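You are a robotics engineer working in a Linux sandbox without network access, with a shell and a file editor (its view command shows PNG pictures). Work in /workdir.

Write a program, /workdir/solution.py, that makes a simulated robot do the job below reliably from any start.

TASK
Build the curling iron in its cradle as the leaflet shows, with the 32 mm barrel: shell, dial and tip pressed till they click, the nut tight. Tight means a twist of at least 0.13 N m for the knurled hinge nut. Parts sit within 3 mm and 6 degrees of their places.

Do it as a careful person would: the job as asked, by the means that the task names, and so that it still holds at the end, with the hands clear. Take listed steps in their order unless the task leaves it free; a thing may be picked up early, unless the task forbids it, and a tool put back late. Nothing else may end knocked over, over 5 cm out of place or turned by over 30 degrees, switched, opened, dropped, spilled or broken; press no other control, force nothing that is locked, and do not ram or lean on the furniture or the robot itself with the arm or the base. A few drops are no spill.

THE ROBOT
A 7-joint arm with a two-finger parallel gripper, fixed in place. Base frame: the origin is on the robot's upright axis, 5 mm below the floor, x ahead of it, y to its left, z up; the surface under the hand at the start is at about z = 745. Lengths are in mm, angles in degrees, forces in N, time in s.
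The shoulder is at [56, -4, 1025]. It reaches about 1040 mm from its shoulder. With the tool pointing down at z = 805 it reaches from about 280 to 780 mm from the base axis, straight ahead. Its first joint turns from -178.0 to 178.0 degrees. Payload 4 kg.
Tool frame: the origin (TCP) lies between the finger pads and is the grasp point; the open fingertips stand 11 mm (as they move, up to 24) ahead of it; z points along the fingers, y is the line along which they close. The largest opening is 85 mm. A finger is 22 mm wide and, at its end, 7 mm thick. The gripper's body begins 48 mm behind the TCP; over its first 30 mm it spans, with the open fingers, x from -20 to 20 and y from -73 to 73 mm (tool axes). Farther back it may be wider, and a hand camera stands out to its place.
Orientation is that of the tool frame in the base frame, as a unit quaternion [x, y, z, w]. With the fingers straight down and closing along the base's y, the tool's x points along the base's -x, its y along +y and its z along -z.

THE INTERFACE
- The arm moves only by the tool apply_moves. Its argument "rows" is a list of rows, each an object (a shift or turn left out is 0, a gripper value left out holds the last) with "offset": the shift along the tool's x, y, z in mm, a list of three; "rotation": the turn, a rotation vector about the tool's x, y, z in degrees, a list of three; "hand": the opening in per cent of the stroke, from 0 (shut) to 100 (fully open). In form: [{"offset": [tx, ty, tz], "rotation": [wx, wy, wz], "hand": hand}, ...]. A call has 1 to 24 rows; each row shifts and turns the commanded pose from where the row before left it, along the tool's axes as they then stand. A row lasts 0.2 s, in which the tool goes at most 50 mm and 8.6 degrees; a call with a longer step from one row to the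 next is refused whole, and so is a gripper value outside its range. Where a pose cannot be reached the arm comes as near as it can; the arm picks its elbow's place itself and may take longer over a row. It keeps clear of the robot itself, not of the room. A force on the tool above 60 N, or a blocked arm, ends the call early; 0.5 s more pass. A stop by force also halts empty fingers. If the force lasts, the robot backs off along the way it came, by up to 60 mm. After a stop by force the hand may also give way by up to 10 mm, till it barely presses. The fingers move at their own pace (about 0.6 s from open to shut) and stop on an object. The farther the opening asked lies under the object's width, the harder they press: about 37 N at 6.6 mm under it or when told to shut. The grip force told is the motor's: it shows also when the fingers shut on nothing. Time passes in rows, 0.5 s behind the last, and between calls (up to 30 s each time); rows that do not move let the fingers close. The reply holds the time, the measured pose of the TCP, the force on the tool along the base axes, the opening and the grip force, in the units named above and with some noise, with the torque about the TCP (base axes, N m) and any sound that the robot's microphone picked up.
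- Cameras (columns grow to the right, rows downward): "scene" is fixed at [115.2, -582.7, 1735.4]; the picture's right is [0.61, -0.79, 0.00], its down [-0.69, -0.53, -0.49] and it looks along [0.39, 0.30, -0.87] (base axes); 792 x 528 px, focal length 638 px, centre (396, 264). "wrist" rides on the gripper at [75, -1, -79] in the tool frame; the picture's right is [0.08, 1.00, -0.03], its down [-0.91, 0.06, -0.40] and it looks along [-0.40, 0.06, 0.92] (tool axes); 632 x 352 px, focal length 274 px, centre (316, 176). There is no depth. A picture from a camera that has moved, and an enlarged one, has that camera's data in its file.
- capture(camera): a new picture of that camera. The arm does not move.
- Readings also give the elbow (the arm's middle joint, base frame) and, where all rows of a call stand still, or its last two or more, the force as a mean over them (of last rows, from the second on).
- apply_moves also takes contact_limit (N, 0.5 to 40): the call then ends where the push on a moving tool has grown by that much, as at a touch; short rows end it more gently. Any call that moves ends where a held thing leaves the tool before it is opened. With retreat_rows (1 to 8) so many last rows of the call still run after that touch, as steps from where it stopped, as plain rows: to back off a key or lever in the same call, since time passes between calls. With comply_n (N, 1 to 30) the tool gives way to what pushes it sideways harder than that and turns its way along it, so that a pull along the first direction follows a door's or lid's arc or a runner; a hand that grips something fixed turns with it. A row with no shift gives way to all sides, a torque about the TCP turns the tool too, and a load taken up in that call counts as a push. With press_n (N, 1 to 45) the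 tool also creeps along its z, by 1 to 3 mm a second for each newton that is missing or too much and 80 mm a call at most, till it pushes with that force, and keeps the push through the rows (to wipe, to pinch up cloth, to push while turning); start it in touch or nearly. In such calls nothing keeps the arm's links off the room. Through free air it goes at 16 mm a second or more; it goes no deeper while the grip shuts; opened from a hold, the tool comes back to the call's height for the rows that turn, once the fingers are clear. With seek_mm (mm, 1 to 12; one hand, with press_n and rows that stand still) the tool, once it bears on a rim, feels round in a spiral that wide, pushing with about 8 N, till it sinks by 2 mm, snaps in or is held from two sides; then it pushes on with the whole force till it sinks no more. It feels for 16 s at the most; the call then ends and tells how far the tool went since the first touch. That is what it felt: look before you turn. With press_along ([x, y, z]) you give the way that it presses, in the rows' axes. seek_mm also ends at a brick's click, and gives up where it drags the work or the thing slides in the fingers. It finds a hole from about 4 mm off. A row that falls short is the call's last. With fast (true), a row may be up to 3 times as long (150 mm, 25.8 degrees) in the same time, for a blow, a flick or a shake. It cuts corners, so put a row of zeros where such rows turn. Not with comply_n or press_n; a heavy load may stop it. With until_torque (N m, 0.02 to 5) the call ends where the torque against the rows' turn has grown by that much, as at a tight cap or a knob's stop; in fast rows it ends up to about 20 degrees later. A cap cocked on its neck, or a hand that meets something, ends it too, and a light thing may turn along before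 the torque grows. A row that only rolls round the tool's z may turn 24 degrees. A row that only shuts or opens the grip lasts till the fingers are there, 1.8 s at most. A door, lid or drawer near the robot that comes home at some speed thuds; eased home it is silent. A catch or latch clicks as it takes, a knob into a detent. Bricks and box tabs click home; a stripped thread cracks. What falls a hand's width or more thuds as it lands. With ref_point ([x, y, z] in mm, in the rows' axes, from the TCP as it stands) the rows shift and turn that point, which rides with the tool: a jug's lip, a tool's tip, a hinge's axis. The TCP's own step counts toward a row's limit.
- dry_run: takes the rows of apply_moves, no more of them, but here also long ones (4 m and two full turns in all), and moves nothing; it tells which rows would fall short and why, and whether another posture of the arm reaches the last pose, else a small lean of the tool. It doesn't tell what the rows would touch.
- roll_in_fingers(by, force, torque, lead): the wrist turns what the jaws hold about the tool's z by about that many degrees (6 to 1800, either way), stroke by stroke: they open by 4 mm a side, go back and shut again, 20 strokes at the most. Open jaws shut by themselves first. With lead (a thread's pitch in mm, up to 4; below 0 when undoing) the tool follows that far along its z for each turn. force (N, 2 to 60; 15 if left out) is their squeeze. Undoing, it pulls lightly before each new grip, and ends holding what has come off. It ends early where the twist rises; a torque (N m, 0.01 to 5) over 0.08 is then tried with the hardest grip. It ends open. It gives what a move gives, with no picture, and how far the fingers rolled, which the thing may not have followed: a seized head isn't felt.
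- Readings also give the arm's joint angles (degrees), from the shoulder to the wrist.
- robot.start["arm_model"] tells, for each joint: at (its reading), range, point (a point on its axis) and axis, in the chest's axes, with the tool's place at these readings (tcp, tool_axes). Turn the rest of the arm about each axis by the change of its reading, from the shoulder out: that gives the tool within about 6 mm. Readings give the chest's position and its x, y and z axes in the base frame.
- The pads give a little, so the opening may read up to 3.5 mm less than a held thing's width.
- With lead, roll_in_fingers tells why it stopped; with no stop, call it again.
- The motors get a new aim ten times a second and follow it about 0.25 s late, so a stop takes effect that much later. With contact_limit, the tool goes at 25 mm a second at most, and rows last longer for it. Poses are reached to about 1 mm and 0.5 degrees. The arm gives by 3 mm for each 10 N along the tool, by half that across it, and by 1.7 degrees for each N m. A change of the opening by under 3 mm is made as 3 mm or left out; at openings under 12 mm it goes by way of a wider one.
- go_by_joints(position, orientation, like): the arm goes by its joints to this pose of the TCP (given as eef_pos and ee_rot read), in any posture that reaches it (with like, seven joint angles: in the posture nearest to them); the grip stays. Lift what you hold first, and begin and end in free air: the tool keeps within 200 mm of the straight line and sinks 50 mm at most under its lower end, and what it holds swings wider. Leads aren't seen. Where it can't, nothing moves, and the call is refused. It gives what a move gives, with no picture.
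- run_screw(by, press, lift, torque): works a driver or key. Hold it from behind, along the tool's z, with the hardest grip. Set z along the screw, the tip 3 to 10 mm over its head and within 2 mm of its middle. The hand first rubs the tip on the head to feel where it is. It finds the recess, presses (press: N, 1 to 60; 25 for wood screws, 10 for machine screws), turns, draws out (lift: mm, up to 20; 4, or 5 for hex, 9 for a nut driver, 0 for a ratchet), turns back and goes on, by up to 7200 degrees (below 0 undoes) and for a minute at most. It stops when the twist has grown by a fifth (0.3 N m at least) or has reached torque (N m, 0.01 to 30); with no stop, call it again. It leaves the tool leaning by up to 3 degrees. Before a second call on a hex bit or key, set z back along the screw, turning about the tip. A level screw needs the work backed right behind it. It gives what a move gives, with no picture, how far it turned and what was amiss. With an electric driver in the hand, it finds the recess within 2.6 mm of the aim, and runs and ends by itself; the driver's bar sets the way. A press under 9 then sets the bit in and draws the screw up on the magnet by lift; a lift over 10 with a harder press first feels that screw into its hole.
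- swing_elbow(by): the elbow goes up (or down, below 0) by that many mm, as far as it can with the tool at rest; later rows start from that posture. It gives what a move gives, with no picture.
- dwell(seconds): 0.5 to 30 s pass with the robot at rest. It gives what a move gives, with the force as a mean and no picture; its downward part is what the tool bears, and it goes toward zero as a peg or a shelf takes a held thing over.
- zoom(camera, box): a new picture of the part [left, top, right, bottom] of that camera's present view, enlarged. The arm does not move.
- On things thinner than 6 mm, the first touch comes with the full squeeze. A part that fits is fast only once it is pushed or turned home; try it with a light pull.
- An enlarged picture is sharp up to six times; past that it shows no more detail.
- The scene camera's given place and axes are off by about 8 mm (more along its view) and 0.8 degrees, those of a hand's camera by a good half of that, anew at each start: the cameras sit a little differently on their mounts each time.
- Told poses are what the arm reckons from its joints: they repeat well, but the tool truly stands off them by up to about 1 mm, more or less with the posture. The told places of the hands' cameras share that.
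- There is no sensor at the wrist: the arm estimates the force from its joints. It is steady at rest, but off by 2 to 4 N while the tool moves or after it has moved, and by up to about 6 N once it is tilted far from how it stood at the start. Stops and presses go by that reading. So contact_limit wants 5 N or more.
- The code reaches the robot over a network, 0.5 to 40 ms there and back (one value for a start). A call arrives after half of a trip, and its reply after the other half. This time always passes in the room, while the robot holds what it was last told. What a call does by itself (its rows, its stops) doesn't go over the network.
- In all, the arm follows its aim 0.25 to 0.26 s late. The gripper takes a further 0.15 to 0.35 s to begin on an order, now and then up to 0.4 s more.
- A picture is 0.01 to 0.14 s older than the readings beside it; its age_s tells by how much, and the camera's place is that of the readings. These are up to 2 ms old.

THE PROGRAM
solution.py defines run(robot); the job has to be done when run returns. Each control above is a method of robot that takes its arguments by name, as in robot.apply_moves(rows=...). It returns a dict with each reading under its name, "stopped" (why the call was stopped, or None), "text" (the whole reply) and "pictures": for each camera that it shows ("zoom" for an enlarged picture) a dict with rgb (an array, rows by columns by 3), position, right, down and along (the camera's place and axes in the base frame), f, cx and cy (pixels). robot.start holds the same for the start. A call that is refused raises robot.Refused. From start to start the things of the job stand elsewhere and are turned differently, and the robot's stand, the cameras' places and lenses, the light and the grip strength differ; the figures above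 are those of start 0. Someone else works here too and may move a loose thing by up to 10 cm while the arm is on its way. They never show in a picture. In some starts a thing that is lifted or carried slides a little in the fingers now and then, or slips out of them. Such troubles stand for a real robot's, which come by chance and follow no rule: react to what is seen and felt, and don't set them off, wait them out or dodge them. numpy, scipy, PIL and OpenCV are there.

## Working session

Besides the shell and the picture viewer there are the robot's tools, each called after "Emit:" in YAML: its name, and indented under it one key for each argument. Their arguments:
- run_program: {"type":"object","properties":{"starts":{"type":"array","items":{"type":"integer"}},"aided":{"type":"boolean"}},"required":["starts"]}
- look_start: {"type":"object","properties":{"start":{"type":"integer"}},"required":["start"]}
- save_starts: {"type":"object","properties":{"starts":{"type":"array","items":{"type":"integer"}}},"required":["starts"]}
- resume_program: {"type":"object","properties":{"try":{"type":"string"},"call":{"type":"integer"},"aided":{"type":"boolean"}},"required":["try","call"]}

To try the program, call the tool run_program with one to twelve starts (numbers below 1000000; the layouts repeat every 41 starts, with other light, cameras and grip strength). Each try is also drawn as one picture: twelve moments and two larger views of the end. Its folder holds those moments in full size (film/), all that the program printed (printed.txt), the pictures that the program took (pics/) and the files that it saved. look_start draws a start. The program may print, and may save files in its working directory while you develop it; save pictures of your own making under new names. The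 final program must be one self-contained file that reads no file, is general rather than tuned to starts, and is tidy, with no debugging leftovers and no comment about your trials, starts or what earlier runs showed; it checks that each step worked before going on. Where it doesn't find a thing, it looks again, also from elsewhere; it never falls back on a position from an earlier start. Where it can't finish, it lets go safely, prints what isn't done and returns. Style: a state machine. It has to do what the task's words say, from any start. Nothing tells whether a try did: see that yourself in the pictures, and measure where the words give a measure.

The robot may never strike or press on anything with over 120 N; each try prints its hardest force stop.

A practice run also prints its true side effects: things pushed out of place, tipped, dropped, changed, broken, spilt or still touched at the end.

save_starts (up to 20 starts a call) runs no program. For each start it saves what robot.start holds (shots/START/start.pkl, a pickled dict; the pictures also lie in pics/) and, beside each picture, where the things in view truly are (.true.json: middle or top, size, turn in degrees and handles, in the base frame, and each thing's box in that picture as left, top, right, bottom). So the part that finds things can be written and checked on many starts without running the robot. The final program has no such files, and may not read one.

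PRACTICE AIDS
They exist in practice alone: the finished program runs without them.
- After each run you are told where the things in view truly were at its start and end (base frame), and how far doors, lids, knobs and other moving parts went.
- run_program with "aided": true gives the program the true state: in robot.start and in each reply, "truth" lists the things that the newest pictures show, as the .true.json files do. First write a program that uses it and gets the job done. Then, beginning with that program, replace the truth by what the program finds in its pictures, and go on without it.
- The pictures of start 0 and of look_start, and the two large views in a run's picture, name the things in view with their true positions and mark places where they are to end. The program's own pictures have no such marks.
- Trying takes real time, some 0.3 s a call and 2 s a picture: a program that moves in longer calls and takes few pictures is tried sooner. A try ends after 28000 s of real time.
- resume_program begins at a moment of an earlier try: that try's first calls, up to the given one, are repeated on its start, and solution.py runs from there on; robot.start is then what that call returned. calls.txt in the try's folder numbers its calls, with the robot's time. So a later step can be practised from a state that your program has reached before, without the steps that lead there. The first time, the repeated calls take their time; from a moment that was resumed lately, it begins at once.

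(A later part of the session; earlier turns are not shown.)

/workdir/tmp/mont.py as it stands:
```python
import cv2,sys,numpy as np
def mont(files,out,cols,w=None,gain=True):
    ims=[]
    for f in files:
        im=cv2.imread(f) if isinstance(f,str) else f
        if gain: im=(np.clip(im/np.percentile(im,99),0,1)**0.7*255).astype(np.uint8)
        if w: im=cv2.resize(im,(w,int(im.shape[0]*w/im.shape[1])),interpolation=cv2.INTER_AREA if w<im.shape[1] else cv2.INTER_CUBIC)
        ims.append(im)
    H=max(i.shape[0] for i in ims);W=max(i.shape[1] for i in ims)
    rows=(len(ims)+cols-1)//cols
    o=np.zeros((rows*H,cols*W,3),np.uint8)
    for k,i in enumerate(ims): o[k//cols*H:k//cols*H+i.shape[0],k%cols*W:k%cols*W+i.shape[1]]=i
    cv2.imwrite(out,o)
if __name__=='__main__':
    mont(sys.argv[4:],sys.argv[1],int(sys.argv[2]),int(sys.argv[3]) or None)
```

View /workdir/tmp/a.png

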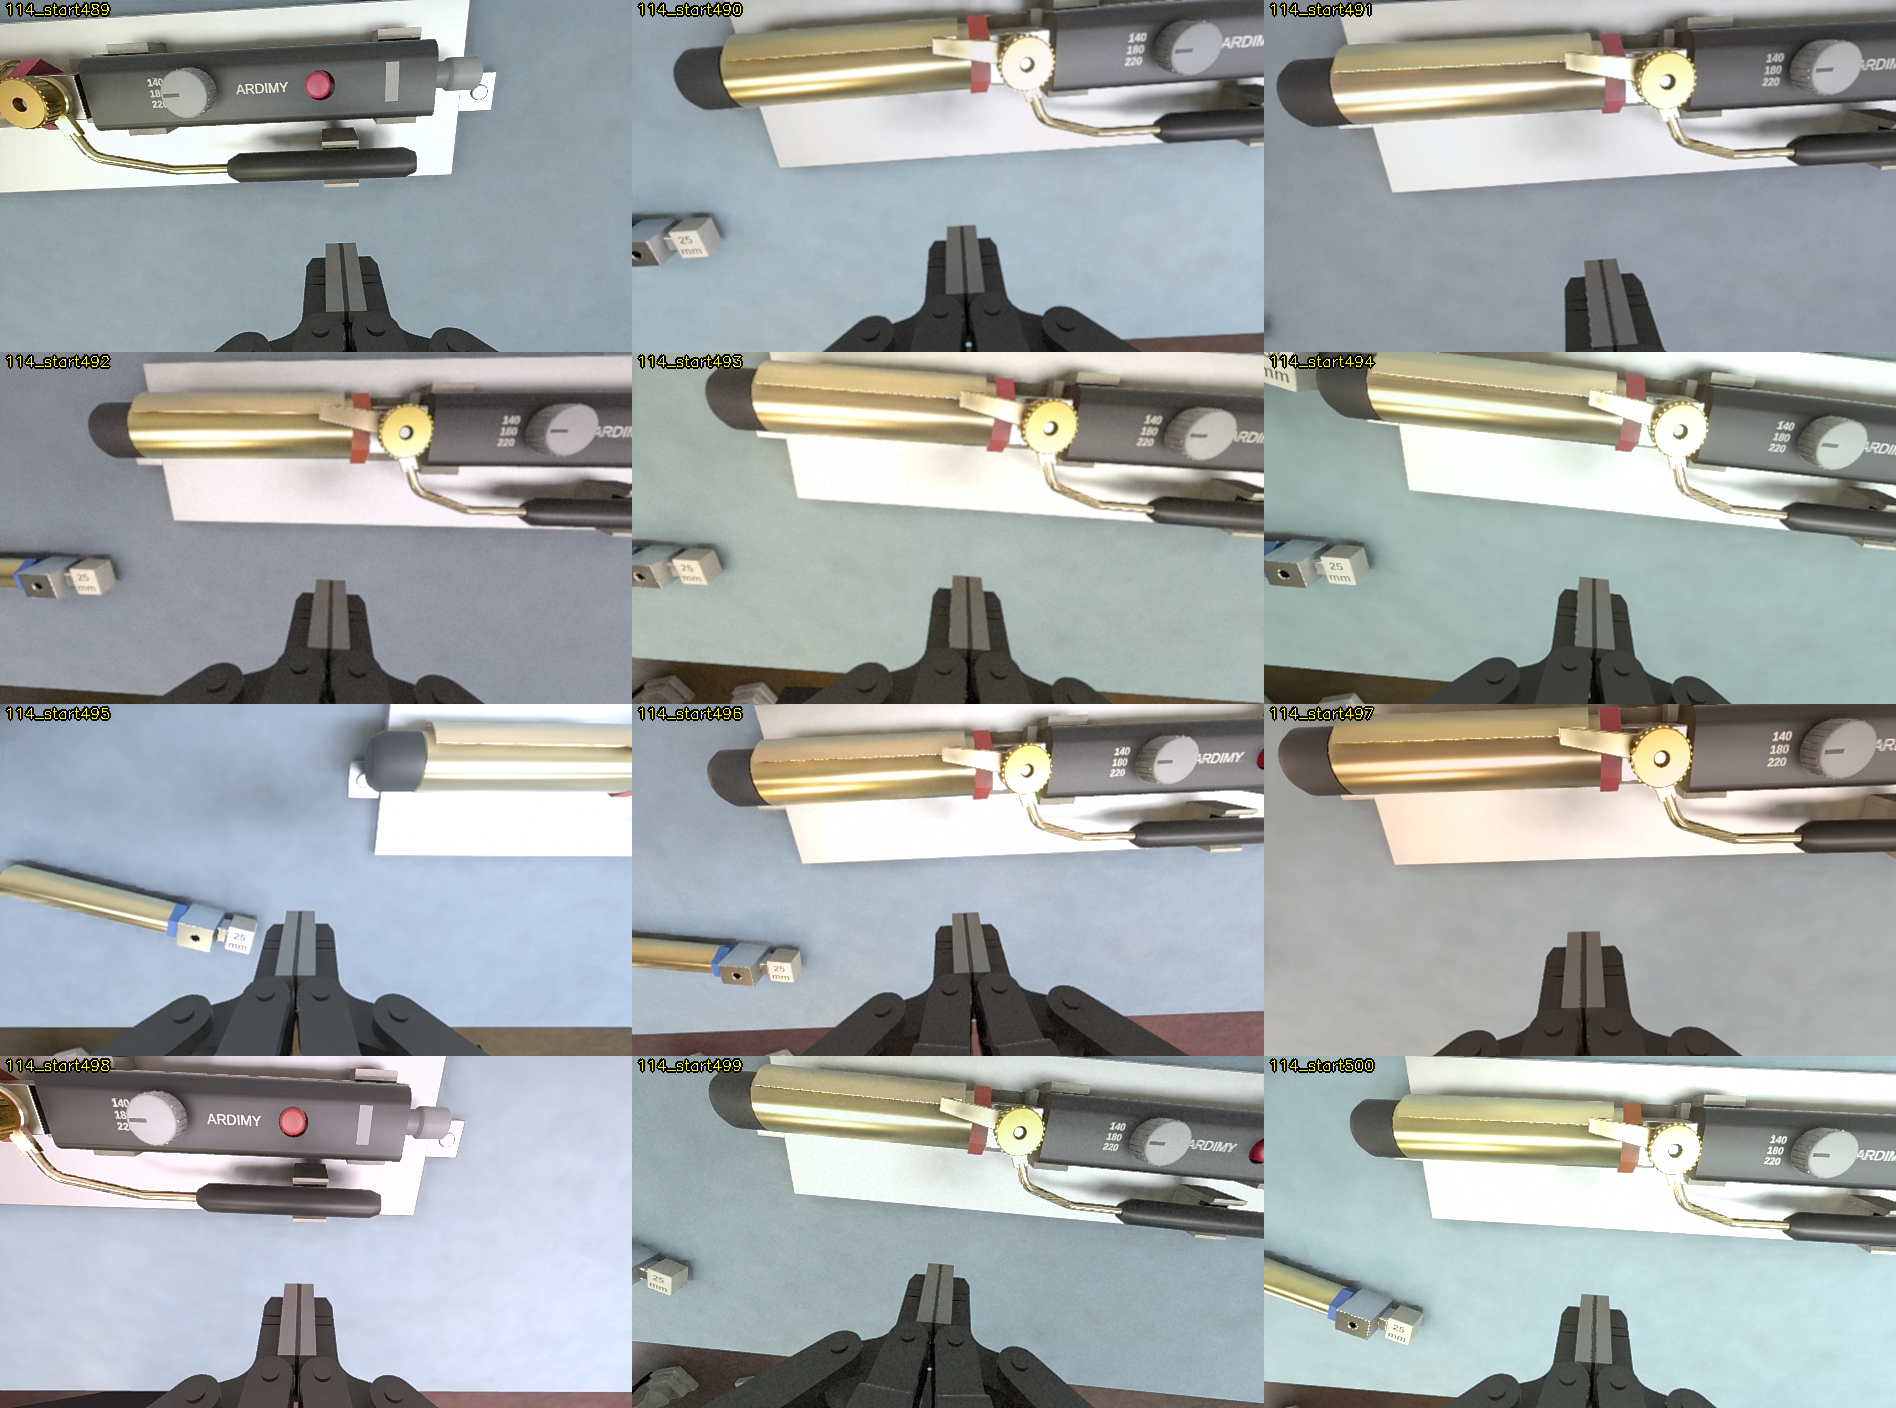

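Emit:
run_program:
  starts: [471,472,473,474,475,476,477,478,479,480,481,482]

```text
start 471: the program ran to its end; ended at 981 s after 677 calls; force stops 0; side effects: none; picture: runs/115_start471/film.png
truly, at the start (base frame, mm): lower handle shell middle [376.0, -597.0, 767.0], turned -77.0 degrees; medium barrel middle [686.0, 31.0, 759.0], turned 62.0 degrees; control board middle [544.0, -389.0, 760.0], turned 77.0 degrees; cord swivel middle [256.0, -468.0, 751.0], turned -40.0 degrees; power button middle [171.0, -467.0, 752.0], turned 105.0 degrees; iron clamp middle [410.0, -171.0, 756.0], turned -93.0 degrees; upper handle shell middle [177.0, -575.0, 751.0], turned -125.0 degrees; heat dial middle [585.0, -76.0, 750.0], turned -83.0 degrees; knurled hinge nut middle [708.0, 176.0, 750.0], turned 101.0 degrees; cool tip middle [583.0, 200.0, 758.0], turned 172.0 degrees
truly, at the end (base frame, mm): lower handle shell middle [483.0, -344.0, 784.0], turned -122.0 degrees; medium barrel middle [558.0, -222.0, 777.0], turned -141.0 degrees; cord swivel middle [431.0, -428.0, 776.0], turned -122.0 degrees; iron clamp middle [504.0, -279.0, 786.0], turned -122.0 degrees; upper handle shell middle [475.0, -356.0, 785.0], turned -122.0 degrees; heat dial middle [492.0, -331.0, 801.0], turned -122.0 degrees; knurled hinge nut middle [529.0, -270.0, 805.0], turned 158.0 degrees; cool tip middle [610.0, -137.0, 777.0], turned -137.0 degrees
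approach: the board is no longer where it was
The curling iron is built.

start 472: the program ran to its end; ended at 1042 s after 741 calls; force stops 0; side effects: none; picture: runs/115_start472/film.png
truly, at the start (base frame, mm): lower handle shell middle [301.0, -772.0, 768.0], turned -147.0 degrees; medium barrel middle [649.0, -16.0, 760.0], turned 43.0 degrees; control board middle [399.0, -532.0, 761.0], turned 55.0 degrees; cord swivel middle [240.0, -503.0, 752.0], turned 177.0 degrees; power button middle [402.0, -202.0, 753.0], turned -142.0 degrees; iron clamp middle [273.0, -223.0, 757.0], turned -111.0 degrees; upper handle shell middle [107.0, -655.0, 752.0], turned -152.0 degrees; heat dial middle [543.0, 61.0, 750.0], turned 48.0 degrees; knurled hinge nut middle [23.0, -552.0, 750.0], turned 138.0 degrees; cool tip middle [563.0, 145.0, 759.0], turned 137.0 degrees
truly, at the end (base frame, mm): lower handle shell middle [426.0, -387.0, 785.0], turned -126.0 degrees; medium barrel middle [511.0, -271.0, 778.0], turned -144.0 degrees; cord swivel middle [368.0, -467.0, 777.0], turned -126.0 degrees; iron clamp middle [452.0, -324.0, 787.0], turned -126.0 degrees; upper handle shell middle [418.0, -398.0, 786.0], turned -126.0 degrees; heat dial middle [436.0, -374.0, 802.0], turned -126.0 degrees; knurled hinge nut middle [478.0, -316.0, 806.0], turned -166.0 degrees; cool tip middle [570.0, -190.0, 778.0], turned -91.0 degrees
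approach: the lower shell is no longer where it was
The curling iron is built.

start 473: the program ran to its end; ended at 1049 s after 724 calls; force stops 0; side effects: none; picture: runs/115_start473/film.png
truly, at the start (base frame, mm): lower handle shell middle [283.0, -767.0, 759.0], turned 1.0 degrees; medium barrel middle [587.0, -122.0, 752.0], turned 59.0 degrees; control board middle [112.0, -587.0, 753.0], turned -134.0 degrees; cord swivel middle [28.0, -514.0, 744.0], turned -87.0 degrees; power button middle [283.0, -607.0, 744.0], turned 38.0 degrees; iron clamp middle [268.0, -350.0, 748.0], turned -108.0 degrees; upper handle shell middle [165.0, -723.0, 743.0], turned 57.0 degrees; heat dial middle [492.0, 4.0, 742.0], turned 177.0 degrees; knurled hinge nut middle [516.0, 82.0, 742.0], turned -61.0 degrees; cool tip middle [566.0, 46.0, 750.0], turned 162.0 degrees; thin barrel middle [461.0, -86.0, 750.0], turned 25.0 degrees; thick barrel middle [701.0, -217.0, 754.0], turned 50.0 degrees
truly, at the end (base frame, mm): lower handle shell middle [353.0, -471.0, 776.0], turned -130.0 degrees; medium barrel middle [446.0, -361.0, 769.0], turned 141.0 degrees; cord swivel middle [289.0, -547.0, 769.0], turned -130.0 degrees; power button middle [325.0, -505.0, 781.0], turned 42.0 degrees; iron clamp middle [383.0, -409.0, 778.0], turned -131.0 degrees; upper handle shell middle [344.0, -482.0, 778.0], turned -131.0 degrees; heat dial middle [364.0, -459.0, 793.0], turned -131.0 degrees; knurled hinge nut middle [410.0, -404.0, 798.0], turned -9.0 degrees; cool tip middle [511.0, -285.0, 769.0], turned -5.0 degrees
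The curling iron is built.

start 474: the program ran to its end; ended at 1023 s after 699 calls; force stops 0; side effects: none; picture: runs/115_start474/film.png
truly, at the start (base frame, mm): lower handle shell middle [107.0, -577.0, 764.0], turned -83.0 degrees; medium barrel middle [562.0, -7.0, 757.0], turned 63.0 degrees; control board middle [206.0, -434.0, 758.0], turned -180.0 degrees; cord swivel middle [369.0, -522.0, 749.0], turned -40.0 degrees; power button middle [513.0, -306.0, 749.0], turned 58.0 degrees; iron clamp middle [289.0, -173.0, 753.0], turned -122.0 degrees; upper handle shell middle [261.0, -627.0, 748.0], turned -167.0 degrees; heat dial middle [398.0, 49.0, 747.0], turned -133.0 degrees; knurled hinge nut middle [188.0, -357.0, 747.0], turned -35.0 degrees; cool tip middle [474.0, 116.0, 755.0], turned 139.0 degrees
truly, at the end (base frame, mm): lower handle shell middle [399.0, -360.0, 781.0], turned -122.0 degrees; medium barrel middle [476.0, -239.0, 774.0], turned -139.0 degrees; cord swivel middle [347.0, -444.0, 774.0], turned -122.0 degrees; power button middle [376.0, -398.0, 786.0], turned 115.0 degrees; iron clamp middle [420.0, -296.0, 783.0], turned -122.0 degrees; upper handle shell middle [392.0, -372.0, 783.0], turned -122.0 degrees; heat dial middle [408.0, -347.0, 798.0], turned -122.0 degrees; knurled hinge nut middle [446.0, -286.0, 803.0], turned 25.0 degrees; cool tip middle [529.0, -154.0, 774.0], turned -68.0 degrees
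The curling iron is built.

start 475: the program ran to its end; ended at 1049 s after 761 calls; force stops 0; side effects: none; picture: runs/115_start475/film.png
truly, at the start (base frame, mm): lower handle shell middle [214.0, -688.0, 770.0], turned -136.0 degrees; medium barrel middle [631.0, -185.0, 762.0], turned 46.0 degrees; control board middle [233.0, -300.0, 763.0], turned 20.0 degrees; cord swivel middle [130.0, -494.0, 754.0], turned -149.0 degrees; power button middle [747.0, -91.0, 755.0], turned 102.0 degrees; iron clamp middle [311.0, -334.0, 759.0], turned -142.0 degrees; upper handle shell middle [324.0, -781.0, 754.0], turned -114.0 degrees; heat dial middle [49.0, -588.0, 752.0], turned 160.0 degrees; knurled hinge nut middle [449.0, -153.0, 752.0], turned 144.0 degrees; cool tip middle [556.0, -11.0, 761.0], turned 165.0 degrees
truly, at the end (base frame, mm): lower handle shell middle [384.0, -479.0, 787.0], turned -136.0 degrees; medium barrel middle [488.0, -380.0, 780.0], turned -128.0 degrees; cord swivel middle [313.0, -548.0, 779.0], turned -136.0 degrees; iron clamp middle [421.0, -421.0, 789.0], turned -136.0 degrees; upper handle shell middle [374.0, -489.0, 788.0], turned -136.0 degrees; heat dial middle [397.0, -468.0, 804.0], turned -136.0 degrees; knurled hinge nut middle [448.0, -419.0, 808.0], turned -167.0 degrees; cool tip middle [561.0, -311.0, 779.0], turned 40.0 degrees
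approach: the swivel is no longer where it was
carry: the nut slid in the fingers
The curling iron is built.

start 476: the program ran to its end; ended at 299 s after 171 calls; force stops 0; side effects: none; picture: runs/115_start476/film.png
truly, at the start (base frame, mm): lower handle shell middle [364.0, -721.0, 758.0], turned -23.0 degrees; medium barrel middle [658.0, -112.0, 750.0], turned 57.0 degrees; control board middle [145.0, -421.0, 752.0], turned 65.0 degrees; cord swivel middle [522.0, -2.0, 742.0], turned -84.0 degrees; power button middle [102.0, -574.0, 743.0], turned 30.0 degrees; iron clamp middle [344.0, -217.0, 747.0], turned -102.0 degrees; upper handle shell middle [233.0, -611.0, 742.0], turned -122.0 degrees; heat dial middle [93.0, -725.0, 741.0], turned -52.0 degrees; knurled hinge nut middle [620.0, 55.0, 741.0], turned 73.0 degrees; cool tip middle [649.0, 100.0, 749.0], turned -176.0 degrees; thin barrel middle [637.0, -7.0, 749.0], turned 41.0 degrees; thick barrel middle [756.0, -188.0, 753.0], turned 25.0 degrees
truly, at the end (base frame, mm): lower handle shell middle [430.0, -681.0, 758.0], turned -18.0 degrees; medium barrel middle [658.0, -112.0, 750.0], turned 57.0 degrees; control board middle [145.0, -421.0, 752.0], turned 65.0 degrees; cord swivel middle [522.0, -2.0, 742.0], turned -84.0 degrees; power button middle [102.0, -574.0, 743.0], turned 30.0 degrees; iron clamp middle [344.0, -217.0, 747.0], turned -102.0 degrees; upper handle shell middle [233.0, -611.0, 742.0], turned -122.0 degrees; heat dial middle [93.0, -725.0, 741.0], turned -52.0 degrees; knurled hinge nut middle [620.0, 55.0, 741.0], turned 73.0 degrees; cool tip middle [649.0, 100.0, 749.0], turned -176.0 degrees
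approach: the lower shell is no longer where it was
set_down: no free way
set_down: no free way
set_down: no free way
set_down: no free way
set_down: no free way
set_down: no free way
set_down: no free way
set_down: no free way
set_down: no free way
set_down: no free way
set_down: no free way
set_down: no free way
Not done: lower shell, 32 mm barrel, board, swivel, button, upper shell, dial, clamp, nut, tip.

start 477: the program ran to its end; ended at 1058 s after 741 calls; force stops 0; side effects: none; picture: runs/115_start477/film.png
truly, at the start (base frame, mm): lower handle shell middle [317.0, -695.0, 761.0], turned 132.0 degrees; medium barrel middle [586.0, -102.0, 753.0], turned 46.0 degrees; control board middle [26.0, -462.0, 754.0], turned -110.0 degrees; cord swivel middle [165.0, -231.0, 745.0], turned -139.0 degrees; power button middle [356.0, -84.0, 746.0], turned -136.0 degrees; iron clamp middle [282.0, -267.0, 750.0], turned -142.0 degrees; upper handle shell middle [29.0, -698.0, 745.0], turned 10.0 degrees; heat dial middle [384.0, -106.0, 743.0], turned 54.0 degrees; knurled hinge nut middle [145.0, -453.0, 743.0], turned -160.0 degrees; cool tip middle [442.0, -9.0, 752.0], turned -178.0 degrees; thin barrel middle [511.0, -67.0, 751.0], turned 38.0 degrees; leaflet middle [600.0, -547.0, 869.0], turned -143.0 degrees; thick barrel middle [628.0, -184.0, 756.0], turned 48.0 degrees
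truly, at the end (base frame, mm): lower handle shell middle [336.0, -404.0, 778.0], turned -136.0 degrees; medium barrel middle [439.0, -304.0, 771.0], turned 137.0 degrees; cord swivel middle [266.0, -473.0, 770.0], turned -136.0 degrees; power button middle [306.0, -435.0, 783.0], turned -92.0 degrees; iron clamp middle [372.0, -347.0, 780.0], turned -136.0 degrees; upper handle shell middle [326.0, -414.0, 779.0], turned -136.0 degrees; cool tip middle [510.0, -234.0, 771.0], turned 150.0 degrees
The curling iron is built.

start 478: the program ran to its end; ended at 994 s after 698 calls; force stops 0; side effects: none; picture: runs/115_start478/film.png
truly, at the start (base frame, mm): lower handle shell middle [391.0, -513.0, 765.0], turned 39.0 degrees; medium barrel middle [621.0, -16.0, 757.0], turned 60.0 degrees; control board middle [93.0, -508.0, 758.0], turned -151.0 degrees; cord swivel middle [165.0, -358.0, 749.0], turned -7.0 degrees; power button middle [444.0, -59.0, 750.0], turned -167.0 degrees; iron clamp middle [283.0, -187.0, 754.0], turned -101.0 degrees; upper handle shell middle [261.0, -573.0, 749.0], turned -123.0 degrees; heat dial middle [296.0, -673.0, 747.0], turned -35.0 degrees; knurled hinge nut middle [545.0, 202.0, 747.0], turned 109.0 degrees; cool tip middle [513.0, 115.0, 756.0], turned 162.0 degrees
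truly, at the end (base frame, mm): lower handle shell middle [421.0, -345.0, 782.0], turned -124.0 degrees; medium barrel middle [501.0, -226.0, 775.0], turned -145.0 degrees; cord swivel middle [366.0, -426.0, 774.0], turned -124.0 degrees; iron clamp middle [444.0, -281.0, 784.0], turned -124.0 degrees; upper handle shell middle [413.0, -356.0, 783.0], turned -124.0 degrees; heat dial middle [430.0, -332.0, 799.0], turned -124.0 degrees; knurled hinge nut middle [470.0, -272.0, 803.0], turned 169.0 degrees; cool tip middle [557.0, -143.0, 775.0], turned -94.0 degrees; leaflet middle [662.0, -443.0, 873.0], turned -127.0 degrees
The curling iron is built.

start 479: the program ran to its end; ended at 2548 s after 2412 calls; force stops 0; side effects: mi clamp on the floor; picture: runs/115_start479/film.png
truly, at the start (base frame, mm): lower handle shell middle [601.0, -553.0, 758.0], turned -139.0 degrees; medium barrel middle [697.0, 151.0, 750.0], turned 92.0 degrees; control board middle [425.0, -391.0, 752.0], turned -20.0 degrees; cord swivel middle [435.0, -508.0, 743.0], turned -117.0 degrees; power button middle [590.0, -19.0, 743.0], turned 159.0 degrees; iron clamp middle [465.0, -155.0, 747.0], turned 111.0 degrees; upper handle shell middle [367.0, -511.0, 742.0], turned -87.0 degrees; heat dial middle [495.0, 47.0, 741.0], turned -6.0 degrees; knurled hinge nut middle [663.0, -445.0, 741.0], turned -64.0 degrees; cool tip middle [565.0, 144.0, 749.0], turned -167.0 degrees
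truly, at the end (base frame, mm): lower handle shell middle [646.0, -277.0, 775.0], turned -103.0 degrees; medium barrel middle [676.0, -136.0, 768.0], turned -102.0 degrees; cord swivel middle [624.0, -373.0, 768.0], turned -103.0 degrees; power button middle [636.0, -320.0, 780.0], turned -121.0 degrees; iron clamp middle [187.0, -240.0, 26.0], turned -69.0 degrees; upper handle shell middle [642.0, -291.0, 776.0], turned -103.0 degrees; heat dial middle [649.0, -262.0, 792.0], turned -102.0 degrees; knurled hinge nut middle [663.0, -445.0, 741.0], turned -64.0 degrees; cool tip middle [565.0, 144.0, 749.0], turned -167.0 degrees
approach: the lower shell is no longer where it was
carry: stopped in row 7: the held thing left the tool; the commanded pose is now the measured one
look_on_work: the clamp is not in sight
look_on_work: the clamp is not in sight
look_on_work: the clamp is not in sight
look_on_work: the clamp is not in sight
look_on_work: the clamp is not in sight
look_on_work: the clamp is not in sight
look_on_work: the clamp is not in sight
look_on_work: the clamp is not in sight
look_on_work: the clamp is not in sight
Not done: clamp, nut, tip.

start 480: the program ran to its end; ended at 1045 s after 739 calls; force stops 0; side effects: none; picture: runs/115_start480/film.png
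truly, at the start (base frame, mm): lower handle shell middle [168.0, -809.0, 768.0], turned 127.0 degrees; medium barrel middle [700.0, -170.0, 760.0], turned 50.0 degrees; control board middle [525.0, -542.0, 761.0], turned 34.0 degrees; cord swivel middle [13.0, -722.0, 752.0], turned -178.0 degrees; power button middle [83.0, -571.0, 753.0], turned -47.0 degrees; iron clamp middle [372.0, -338.0, 757.0], turned 83.0 degrees; upper handle shell middle [205.0, -528.0, 752.0], turned -71.0 degrees; heat dial middle [765.0, 3.0, 750.0], turned -102.0 degrees; knurled hinge nut middle [536.0, -242.0, 750.0], turned -67.0 degrees; cool tip middle [624.0, -43.0, 759.0], turned 134.0 degrees
truly, at the end (base frame, mm): lower handle shell middle [433.0, -484.0, 785.0], turned -137.0 degrees; medium barrel middle [538.0, -386.0, 778.0], turned 137.0 degrees; cord swivel middle [359.0, -551.0, 777.0], turned -138.0 degrees; power button middle [402.0, -514.0, 790.0], turned -4.0 degrees; iron clamp middle [470.0, -427.0, 787.0], turned -137.0 degrees; upper handle shell middle [422.0, -494.0, 786.0], turned -138.0 degrees; heat dial middle [445.0, -473.0, 802.0], turned -137.0 degrees; knurled hinge nut middle [497.0, -425.0, 806.0], turned -24.0 degrees; cool tip middle [611.0, -319.0, 777.0], turned 133.0 degrees
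The curling iron is built.

start 481: the program ran to its end; ended at 1027 s after 724 calls; force stops 0; side effects: none; picture: runs/115_start481/film.png
truly, at the start (base frame, mm): lower handle shell middle [367.0, -751.0, 758.0], turned -94.0 degrees; medium barrel middle [659.0, -58.0, 750.0], turned 53.0 degrees; control board middle [186.0, -574.0, 751.0], turned -114.0 degrees; cord swivel middle [126.0, -446.0, 742.0], turned -39.0 degrees; power button middle [454.0, -30.0, 743.0], turned 85.0 degrees; iron clamp middle [262.0, -306.0, 747.0], turned 65.0 degrees; upper handle shell middle [254.0, -597.0, 742.0], turned -118.0 degrees; heat dial middle [510.0, -154.0, 740.0], turned -60.0 degrees; knurled hinge nut middle [420.0, -549.0, 740.0], turned -117.0 degrees; cool tip middle [510.0, 87.0, 749.0], turned 132.0 degrees; leaflet middle [672.0, -417.0, 866.0], turned -120.0 degrees; thick barrel middle [701.0, -111.0, 753.0], turned 44.0 degrees
truly, at the end (base frame, mm): lower handle shell middle [407.0, -394.0, 775.0], turned -130.0 degrees; medium barrel middle [499.0, -283.0, 768.0], turned 151.0 degrees; cord swivel middle [343.0, -469.0, 767.0], turned -130.0 degrees; power button middle [379.0, -428.0, 780.0], turned 135.0 degrees; iron clamp middle [436.0, -332.0, 777.0], turned -130.0 degrees; upper handle shell middle [398.0, -404.0, 776.0], turned -130.0 degrees; heat dial middle [417.0, -382.0, 792.0], turned -130.0 degrees; knurled hinge nut middle [463.0, -326.0, 796.0], turned 112.0 degrees
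The curling iron is built.

start 482: the program ran to its end; ended at 1036 s after 749 calls; force stops 0; side effects: none; picture: runs/115_start482/film.png
truly, at the start (base frame, mm): lower handle shell middle [479.0, -535.0, 771.0], turned 83.0 degrees; medium barrel middle [502.0, 179.0, 763.0], turned 89.0 degrees; control board middle [636.0, -193.0, 765.0], turned 86.0 degrees; cord swivel middle [713.0, -480.0, 755.0], turned -30.0 degrees; power button middle [680.0, -51.0, 756.0], turned -54.0 degrees; iron clamp middle [389.0, -208.0, 760.0], turned 101.0 degrees; upper handle shell middle [326.0, -412.0, 755.0], turned 162.0 degrees; heat dial middle [291.0, -468.0, 754.0], turned 51.0 degrees; knurled hinge nut middle [573.0, -184.0, 754.0], turned 147.0 degrees; cool tip middle [381.0, 177.0, 762.0], turned 165.0 degrees
truly, at the end (base frame, mm): lower handle shell middle [512.0, -218.0, 788.0], turned -95.0 degrees; medium barrel middle [525.0, -75.0, 781.0], turned -178.0 degrees; cord swivel middle [503.0, -317.0, 780.0], turned -95.0 degrees; iron clamp middle [501.0, -150.0, 790.0], turned -96.0 degrees; upper handle shell middle [511.0, -232.0, 789.0], turned -96.0 degrees; heat dial middle [514.0, -202.0, 805.0], turned -96.0 degrees; knurled hinge nut middle [520.0, -130.0, 809.0], turned -128.0 degrees; cool tip middle [533.0, 25.0, 781.0], turned -11.0 degrees
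approach: the upper shell is no longer where it was
The curling iron is built.
```

```bash
cd /workdir && ls src && wc -l src/* && cat build.sh && cat tmp/d.py && grep -n -E "^(def |class |    def )" solution.py
```

```text
arm.py
dev.py
find.py
head.py
job.py
models.py
parts.py
plan.py
vision.py
   222 src/arm.py
    93 src/dev.py
   180 src/find.py
   100 src/head.py
   709 src/job.py
   149 src/models.py
   160 src/parts.py
   242 src/plan.py
   343 src/vision.py
  2198 total
#!/bin/sh
cd /workdir/src && cat head.py vision.py models.py find.py parts.py arm.py plan.py job.py "$@" > ../solution.py
import sys,os,json,glob; sys.path.insert(0,'/workdir/tmp')
for f in os.environ.get('SRC','head vision models find parts arm plan job').split():
    if os.path.exists(f'/workdir/src/{f}.py'): exec(open(f'/workdir/src/{f}.py').read())
import pickle,time
from mont import mont
np.set_printoptions(precision=2,suppress=True,linewidth=170)
SH=dict(lower=lower_shell_shape(),barrel=barrel_shape(),board=board_shape(),swivel=swivel_shape(),button=button_shape(),upper=upper_shell_shape(),dial=dial_shape(),clamp=clamp_shape(),nut=nut_shape(),tip=tip_shape(),cradle=cradle_shape())
def wrap(a): return (a+180)%360-180
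def xyy(T): return np.r_[T[:3,3],Rotation.from_matrix(T[:3,:3]).as_euler('ZYX',degrees=True)]
def bright(rgb):
    im=np.ascontiguousarray(rgb[...,::-1]); return (np.clip(im/np.percentile(im,99.5),0,1)**0.7*255).astype(np.uint8)
import re
def rundir(n):
    a=str(n).split('_');return glob.glob('/workdir/runs/%03d_'%int(a[0])+('start'+a[1] if len(a)>1 else '*'))[0]
@lru_cache(None)
def picfiles(run):
    d=rundir(run);f=sorted(glob.glob(d+'/pics/*.png'),key=lambda s:int(os.path.basename(s).split('_')[0]))
    f=[x[:-4] for x in f if not os.path.basename(x).startswith('000')]
    calls=[int(l.split()[0]) for l in open(d+'/calls.txt') if l.split()[-1] in('zoom','capture')]
    if os.path.exists(d+'/snaps.pkl'):
        n0=pickle.load(open(d+'/snaps.pkl','rb'))[0]['n'];calls=[c for c in calls if c>n0];f=f[-len(calls):]
    return f,dict(zip(calls,f))
def picture(run,m):
    f,byc=picfiles(run);b=f[m['k']-1] if 'k' in m else byc[m['n']]
    p=json.load(open(b+'.json'));p['rgb']=cv2.imread(b+'.png')[...,::-1];return p
def load_shot(run,m,fix=None):
    s=Shot(picture(run,m),m['fix'] if fix is None else fix,[(hand_shape(round(m['gap'])),m['T'])]);s.meta=m;return s
def load_log(run): return pickle.load(open(rundir(run)+'/log.pkl','rb'))
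def overlay(shot,items,k=1):
    im=cv2.resize(bright(shot.rgb),None,fx=k,fy=k,interpolation=cv2.INTER_CUBIC)
    for shape,T in items:
        e=Edges(shot,shape,T,1,3000)
        if not e.n: continue
        o,w,mm=e.nearest(0,.4)
        for (u,v),oo,ww,good in zip(e.uv,o,w,mm):
            cv2.circle(im,(int(((u+.5)*k-.5)*16),int(((v+.5)*k-.5)*16)),16,(0,255,0) if good else (255,0,255),-1,cv2.LINE_AA,4)
    return im
def label(im,t):
    cv2.putText(im,t,(4,14),0,.5,(0,0,0),3);cv2.putText(im,t,(4,14),0,.5,(0,255,255),1);return im

NAMES={'lower handle shell':('lower',flat(14,0)),'medium barrel':('barrel',flat(yaw=180)@flat(57)),'thin barrel':('thin',flat(yaw=180)@flat(57)),'thick barrel':('thick',flat(yaw=180)@flat(57)),'control board':('board',flat()),'cord swivel':('swivel',flat(-15.5)),'power button':('button',flat()),'iron clamp':('clamp',flat(-23,16.5)),'upper handle shell':('upper',flat()),'heat dial':('dial',flat()),'knurled hinge nut':('nut',flat()),'cool tip':('tip',flat()),'leaflet':('leaflet',flat())}
SH.update(thin=barrel_shape(12.5),thick=barrel_shape(19),leaflet=leaflet_shape())
def survey(s,fix=np.eye(4)):
    P=pickle.load(open(f'/workdir/data/survey{s}.pkl','rb'));tr={}
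    for p in P:
        for t in p['truth'] or []: tr[t['name']]=t
    z=np.median([t['foot_top_z'][0] for n,t in tr.items() if n in NAMES])
    T={NAMES[n][0]:flat(*t['centre'][:2],z,t['yaw'])@NAMES[n][1] for n,t in tr.items() if n in NAMES}
    shots=[Shot(p,fix,[(hand_shape(round(p['gap'])),p['T'])]) for p in P]
    return shots,T,z,tr
TH=dict(lower=LOWER,barrel=BARREL,thin=THIN_BARREL,thick=THICK_BARREL,board=BOARD,swivel=SWIVEL,button=BUTTON,clamp=CLAMP,upper=UPPER,dial=DIAL,nut=NUT,tip=TIP,leaflet=LEAFLET,cradle=CRADLE)
SH.update({t.name:t.shape for t in TH.values()});BY={t.name:t for t in TH.values()};SH.update({'peg '+t.name:t.peg for t in STEPS if t.peg})

def offline(run,state,part,k=0):
    S=[s for s in pickle.load(open(rundir(run)+'/snaps.pkl','rb')) if s['state']==state and part in (s['todo']+['end'])[0]][k]
    class R: pass
    r=R();r.start=dict(S['start']);r.start['pictures']={'wrist':dict(S['start']['pictures']['wrist'],rgb=np.zeros((352,632,3),np.uint8))}
    job=Job(r);by=dict(BY,robot=COLUMN);a=job.arm;a.aim=a.pose=S['aim'];a.camera_fix=S['fix']
    vars(job).update(S['job']);job.todo=[by[n] for n in S['todo']];job.grasp=S['grasp'] and Grasp(*S['grasp'])
    job.bench.at={by[n]:T for n,T in S['at'].items()};job.bench.table=S['table'];job.bench.outline=S.get("outline")
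    if job.grasp: a.reply['finger_gap']=job.grasp.width
    return job

def overview(run):
    """the first survey's shots of a run, with the job as it was after take_stock"""
    L=load_log(run);j=offline(run,'approach','lower');shots=[load_shot(run,m) for m in [e for e in L if e['tag']=='find_cradle'][-1]['shots']]
    j.overview=shots;tr={}
    for e in L[::-1]:
        if e['state'] in('find_cradle','take_stock'):
            for t in e['truth'] or []: tr[t['name']]=t
    j.true={TH[NAMES[n][0]]:flat(*t['centre'][:2],j.bench.table,t['yaw'])@NAMES[n][1] for n,t in tr.items() if n in NAMES}
    return j
20:def rot(vector):
24:def rotvec(R):
28:def pose(position=(0, 0, 0), R=np.eye(3)):
34:def flat(x=0, y=0, z=0, yaw=0):
38:def down(position, yaw, pitch=0, roll=0):
43:def inv(T):
47:def apply(T, points):
51:def raised(T, height):
55:def moved(T, frame, d):
62:def change(A, B, frame=None):
69:def straight(A, B, step, turn=8):
76:def heading(vector):
80:def angle(a, b):
84:def tilt(T):
88:def tipping(a, b):
94:def norm(v):
98:def unit(v):
104:class Shape:
107:    def __init__(self, spacing=2.0):
113:    def _edge(self, a, b, n1, n2):
121:    def prism(self, outline, lo, hi, axis=2, at=np.eye(4), edges=True):
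137:    def box(self, x0, x1, y0, y1, z0, z1, **more):
141:    def ring(self, centre, axis, radius):
151:    def line(self, *points):
157:    def mark(self, x0, x1, y0, y1, z):
160:    def lathe(self, origin, axis, profile, rims=True):
181:    def rod(self, a, b, radius):
185:    def _finish(self):
199:    def hull(self):
206:    def cloud(self):
210:    def distance(self, P):
217:    def section(self, centre):
222:    def hides(self, P, eye):
235:    def edges(self, eye):
255:def across(axis):
263:def camera_of(picture):
268:class Shot:
271:    def __init__(self, picture, fix=np.eye(4), hiders=()):
279:    def project(self, P):
283:    def shows(self, P, margin=3):
290:    def sample(self, uv, blur):
298:class Edges:
304:    def __init__(self, shot, shape, T, reach, most=600):
334:    def jacobian(self, frame):
339:    def peaks(self):
344:    def nearest(self, expected, width):
357:def search(shots, shape, T, ranges, frame=None):
383:def refine(shots, shape, T, free, frame=None, prior=None, widths=(1.2, .6, .3)):
410:def fit_alone(shot, shape, T):
420:def calibrate(shots, shape, T, fix):
425:    def misfit(v):
448:def guide(shape, lo, hi, inner, outer, top, axis=0):
454:def cradle_shape():
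468:def stud(shape):
472:def dial_shaft(shape):
476:def lower_shell_shape():
490:def barrel_shape(radius=16):
500:def board_shape():
509:def swivel_shape():
514:def button_shape():
518:def upper_shell_shape():
530:def dial_shape():
534:def pointer_shape():
538:def clamp_shape():
557:def nut_shape():
562:def tip_shape():
569:def leaflet_shape():
574:def fingertips(gap):
580:def hand_shape(gap):
599:def colours(rgb, span):
610:def table_outline(shots, cradle):
624:class Chart:
631:    def __init__(self, shots, table, outline, corner, size):
636:    def _from_above(self, shot):
651:    def layer(self, height, step):
667:    def view_of(self, thing, T):
672:    def candidates(self, thing, taken=(), face=np.eye(4), count=7):
709:def inland(outline, points):
714:def covered(thing, T, taken):
725:def match(shots, thing, poses):
740:def match_perched(shots, thing, T):
754:def or_leaning(fit, shots, part, T):
761:def by_pointer(shot, T):
783:class Thing:
794:    def spins(self, T):
799:    def round(self):
802:    def middle(self, T):
807:    def resting(self, R, up):
813:    def tumbled(self):
817:    def variants(self, T):
830:class Part(Thing):
850:def spots(colour, a, b, n):
854:def cross(colour, radius, z):
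858:def barrel_looks(radius, collar):
936:class Trouble(Exception):
940:class Kinematics:
943:    def __init__(self, start):
954:    def forward(self, joints):
963:    def joints(self, T):
977:    def spare(self, joints):
982:    def stretches_wrist(self, path, *ends):
992:    def polar(self, T):
999:    def from_polar(self, c):
1005:    def arc(self, A, B):
1015:class Arm:
1018:    def __init__(self, robot):
1027:    def _read(self, reply):
1031:    def call(self, name, **arguments):
1038:    def rest(self):
1044:    def gap(self):
1047:    def follow(self, poses, **options):
1066:    def _stopped_at(self, path):
1073:    def line(self, T, step=44, **options):
1076:    def settle(self, T, way):
1083:    def push(self, direction, force):
1087:    def climb(self, height):
1098:    def contorted(self):
1102:    def raise_elbow(self):
1106:    def jump(self, T):
1112:    def open(self, gap):
1115:    def shut(self):
1118:    def view(self, T):
1124:    def shot(self, box=None):
1134:    def shots(self, points, margin=6, most=3):
1164:def backed(T, distance):
1169:def tool_at(grip, yaw, pitch, roll, opening):
1177:def grasps_of(part):
1192:def overturning_grasps():
1203:def landing(held, grasp):
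1217:def turning_grasps(part, up):
1260:def between(a, A, b, B):
1265:class Bench:
1268:    def __init__(self, kinematics):
1274:    def others(self, *skip):
1277:    def room(self, shape, T, *skip):
1288:    def room_round(self, thing, T):
1292:    def off_lane(self, thing, T):
1299:    def spans_cradle(self, thing):
1304:    def reaches(self, *poses, barely=False):
1317:    def grasp(self, part, T, limit=np.inf, drawback=lambda grasp: 0):
1343:    def free_place(self, part, held, tool, grasp):
1365:    def route(self, A, B, load):
1404:class Job:
1407:    def __init__(self, robot):
1423:    def part(self):
1427:    def early(self):
1432:    def work(self):
1436:    def next_part(self):
1440:    def forget_part(self):
1444:    def run(self):
1458:    def load(self):
1463:    def travel(self, T):
1475:    def unwind(self):
1481:    def behind(self, shots, thing):
1488:    def close_ups(self, thing, T, margin=6, piece=None):
1491:    def overlook(self, radius, azimuth):
1496:    def survey(self):
1502:    def chart(self, shots, corner=(-180, -1020), size=(1224, 1728)):
1508:    def chart_cradle(self, shots, height=0):
1512:    def spot(self, *things):
1524:    def doubt(self, thing, T, outline):
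1532:    def locate(self, thing, chart, face=np.eye(4)):
1548:    def track_down(self, thing, chart):
1556:    def note(self, thing, fit):
1561:    def sight(self, poses):
1572:    def sight_cradle(self):
1580:    def sight_host(self):
1589:    def sight_held(self):
1607:    def from_two_sides(self, part, T):
1622:    def sight_built(self, part, leeway=1):
1632:    def sight_pointer(self):
1637:    def press_down(self, part, force):
1650:    def prop_boot(self):
1666:    def make_sit(self, part):
1676:    def seat(self, part):
1679:    def goal_for(self, held):
1686:    def drawback(self, grasp):
1696:    def way(self):
1699:    def short_of_goal(self, distance):
1703:    def missing(self):
1708:    def astray(self):
1713:    def clicked(self):
1718:    def find_cradle(self):
1727:    def calibrate_camera(self):
1743:    def take_stock(self):
1762:    def look_for_part(self):
1778:    def look_on_work(self):
1798:    def approach(self):
1828:    def take(self):
1850:    def sits_well(self, slid):
1854:    def shift_aside(self):
1873:    def set_down(self):
1889:    def carry(self):
1900:    def insert(self):
1927:    def twist(self):
1938:    def press(self):
1949:    def straighten(self):
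1958:    def lay(self):
1968:    def screw(self):
1988:    def let_go(self):
1996:    def release(self):
2000:    def check(self):
2024:    def set_dial(self):
2045:    def inspect(self):
2064:    def level_swivel(self):
2075:    def recover(self):
2093:    def finish(self):
2104:def run(robot):
```

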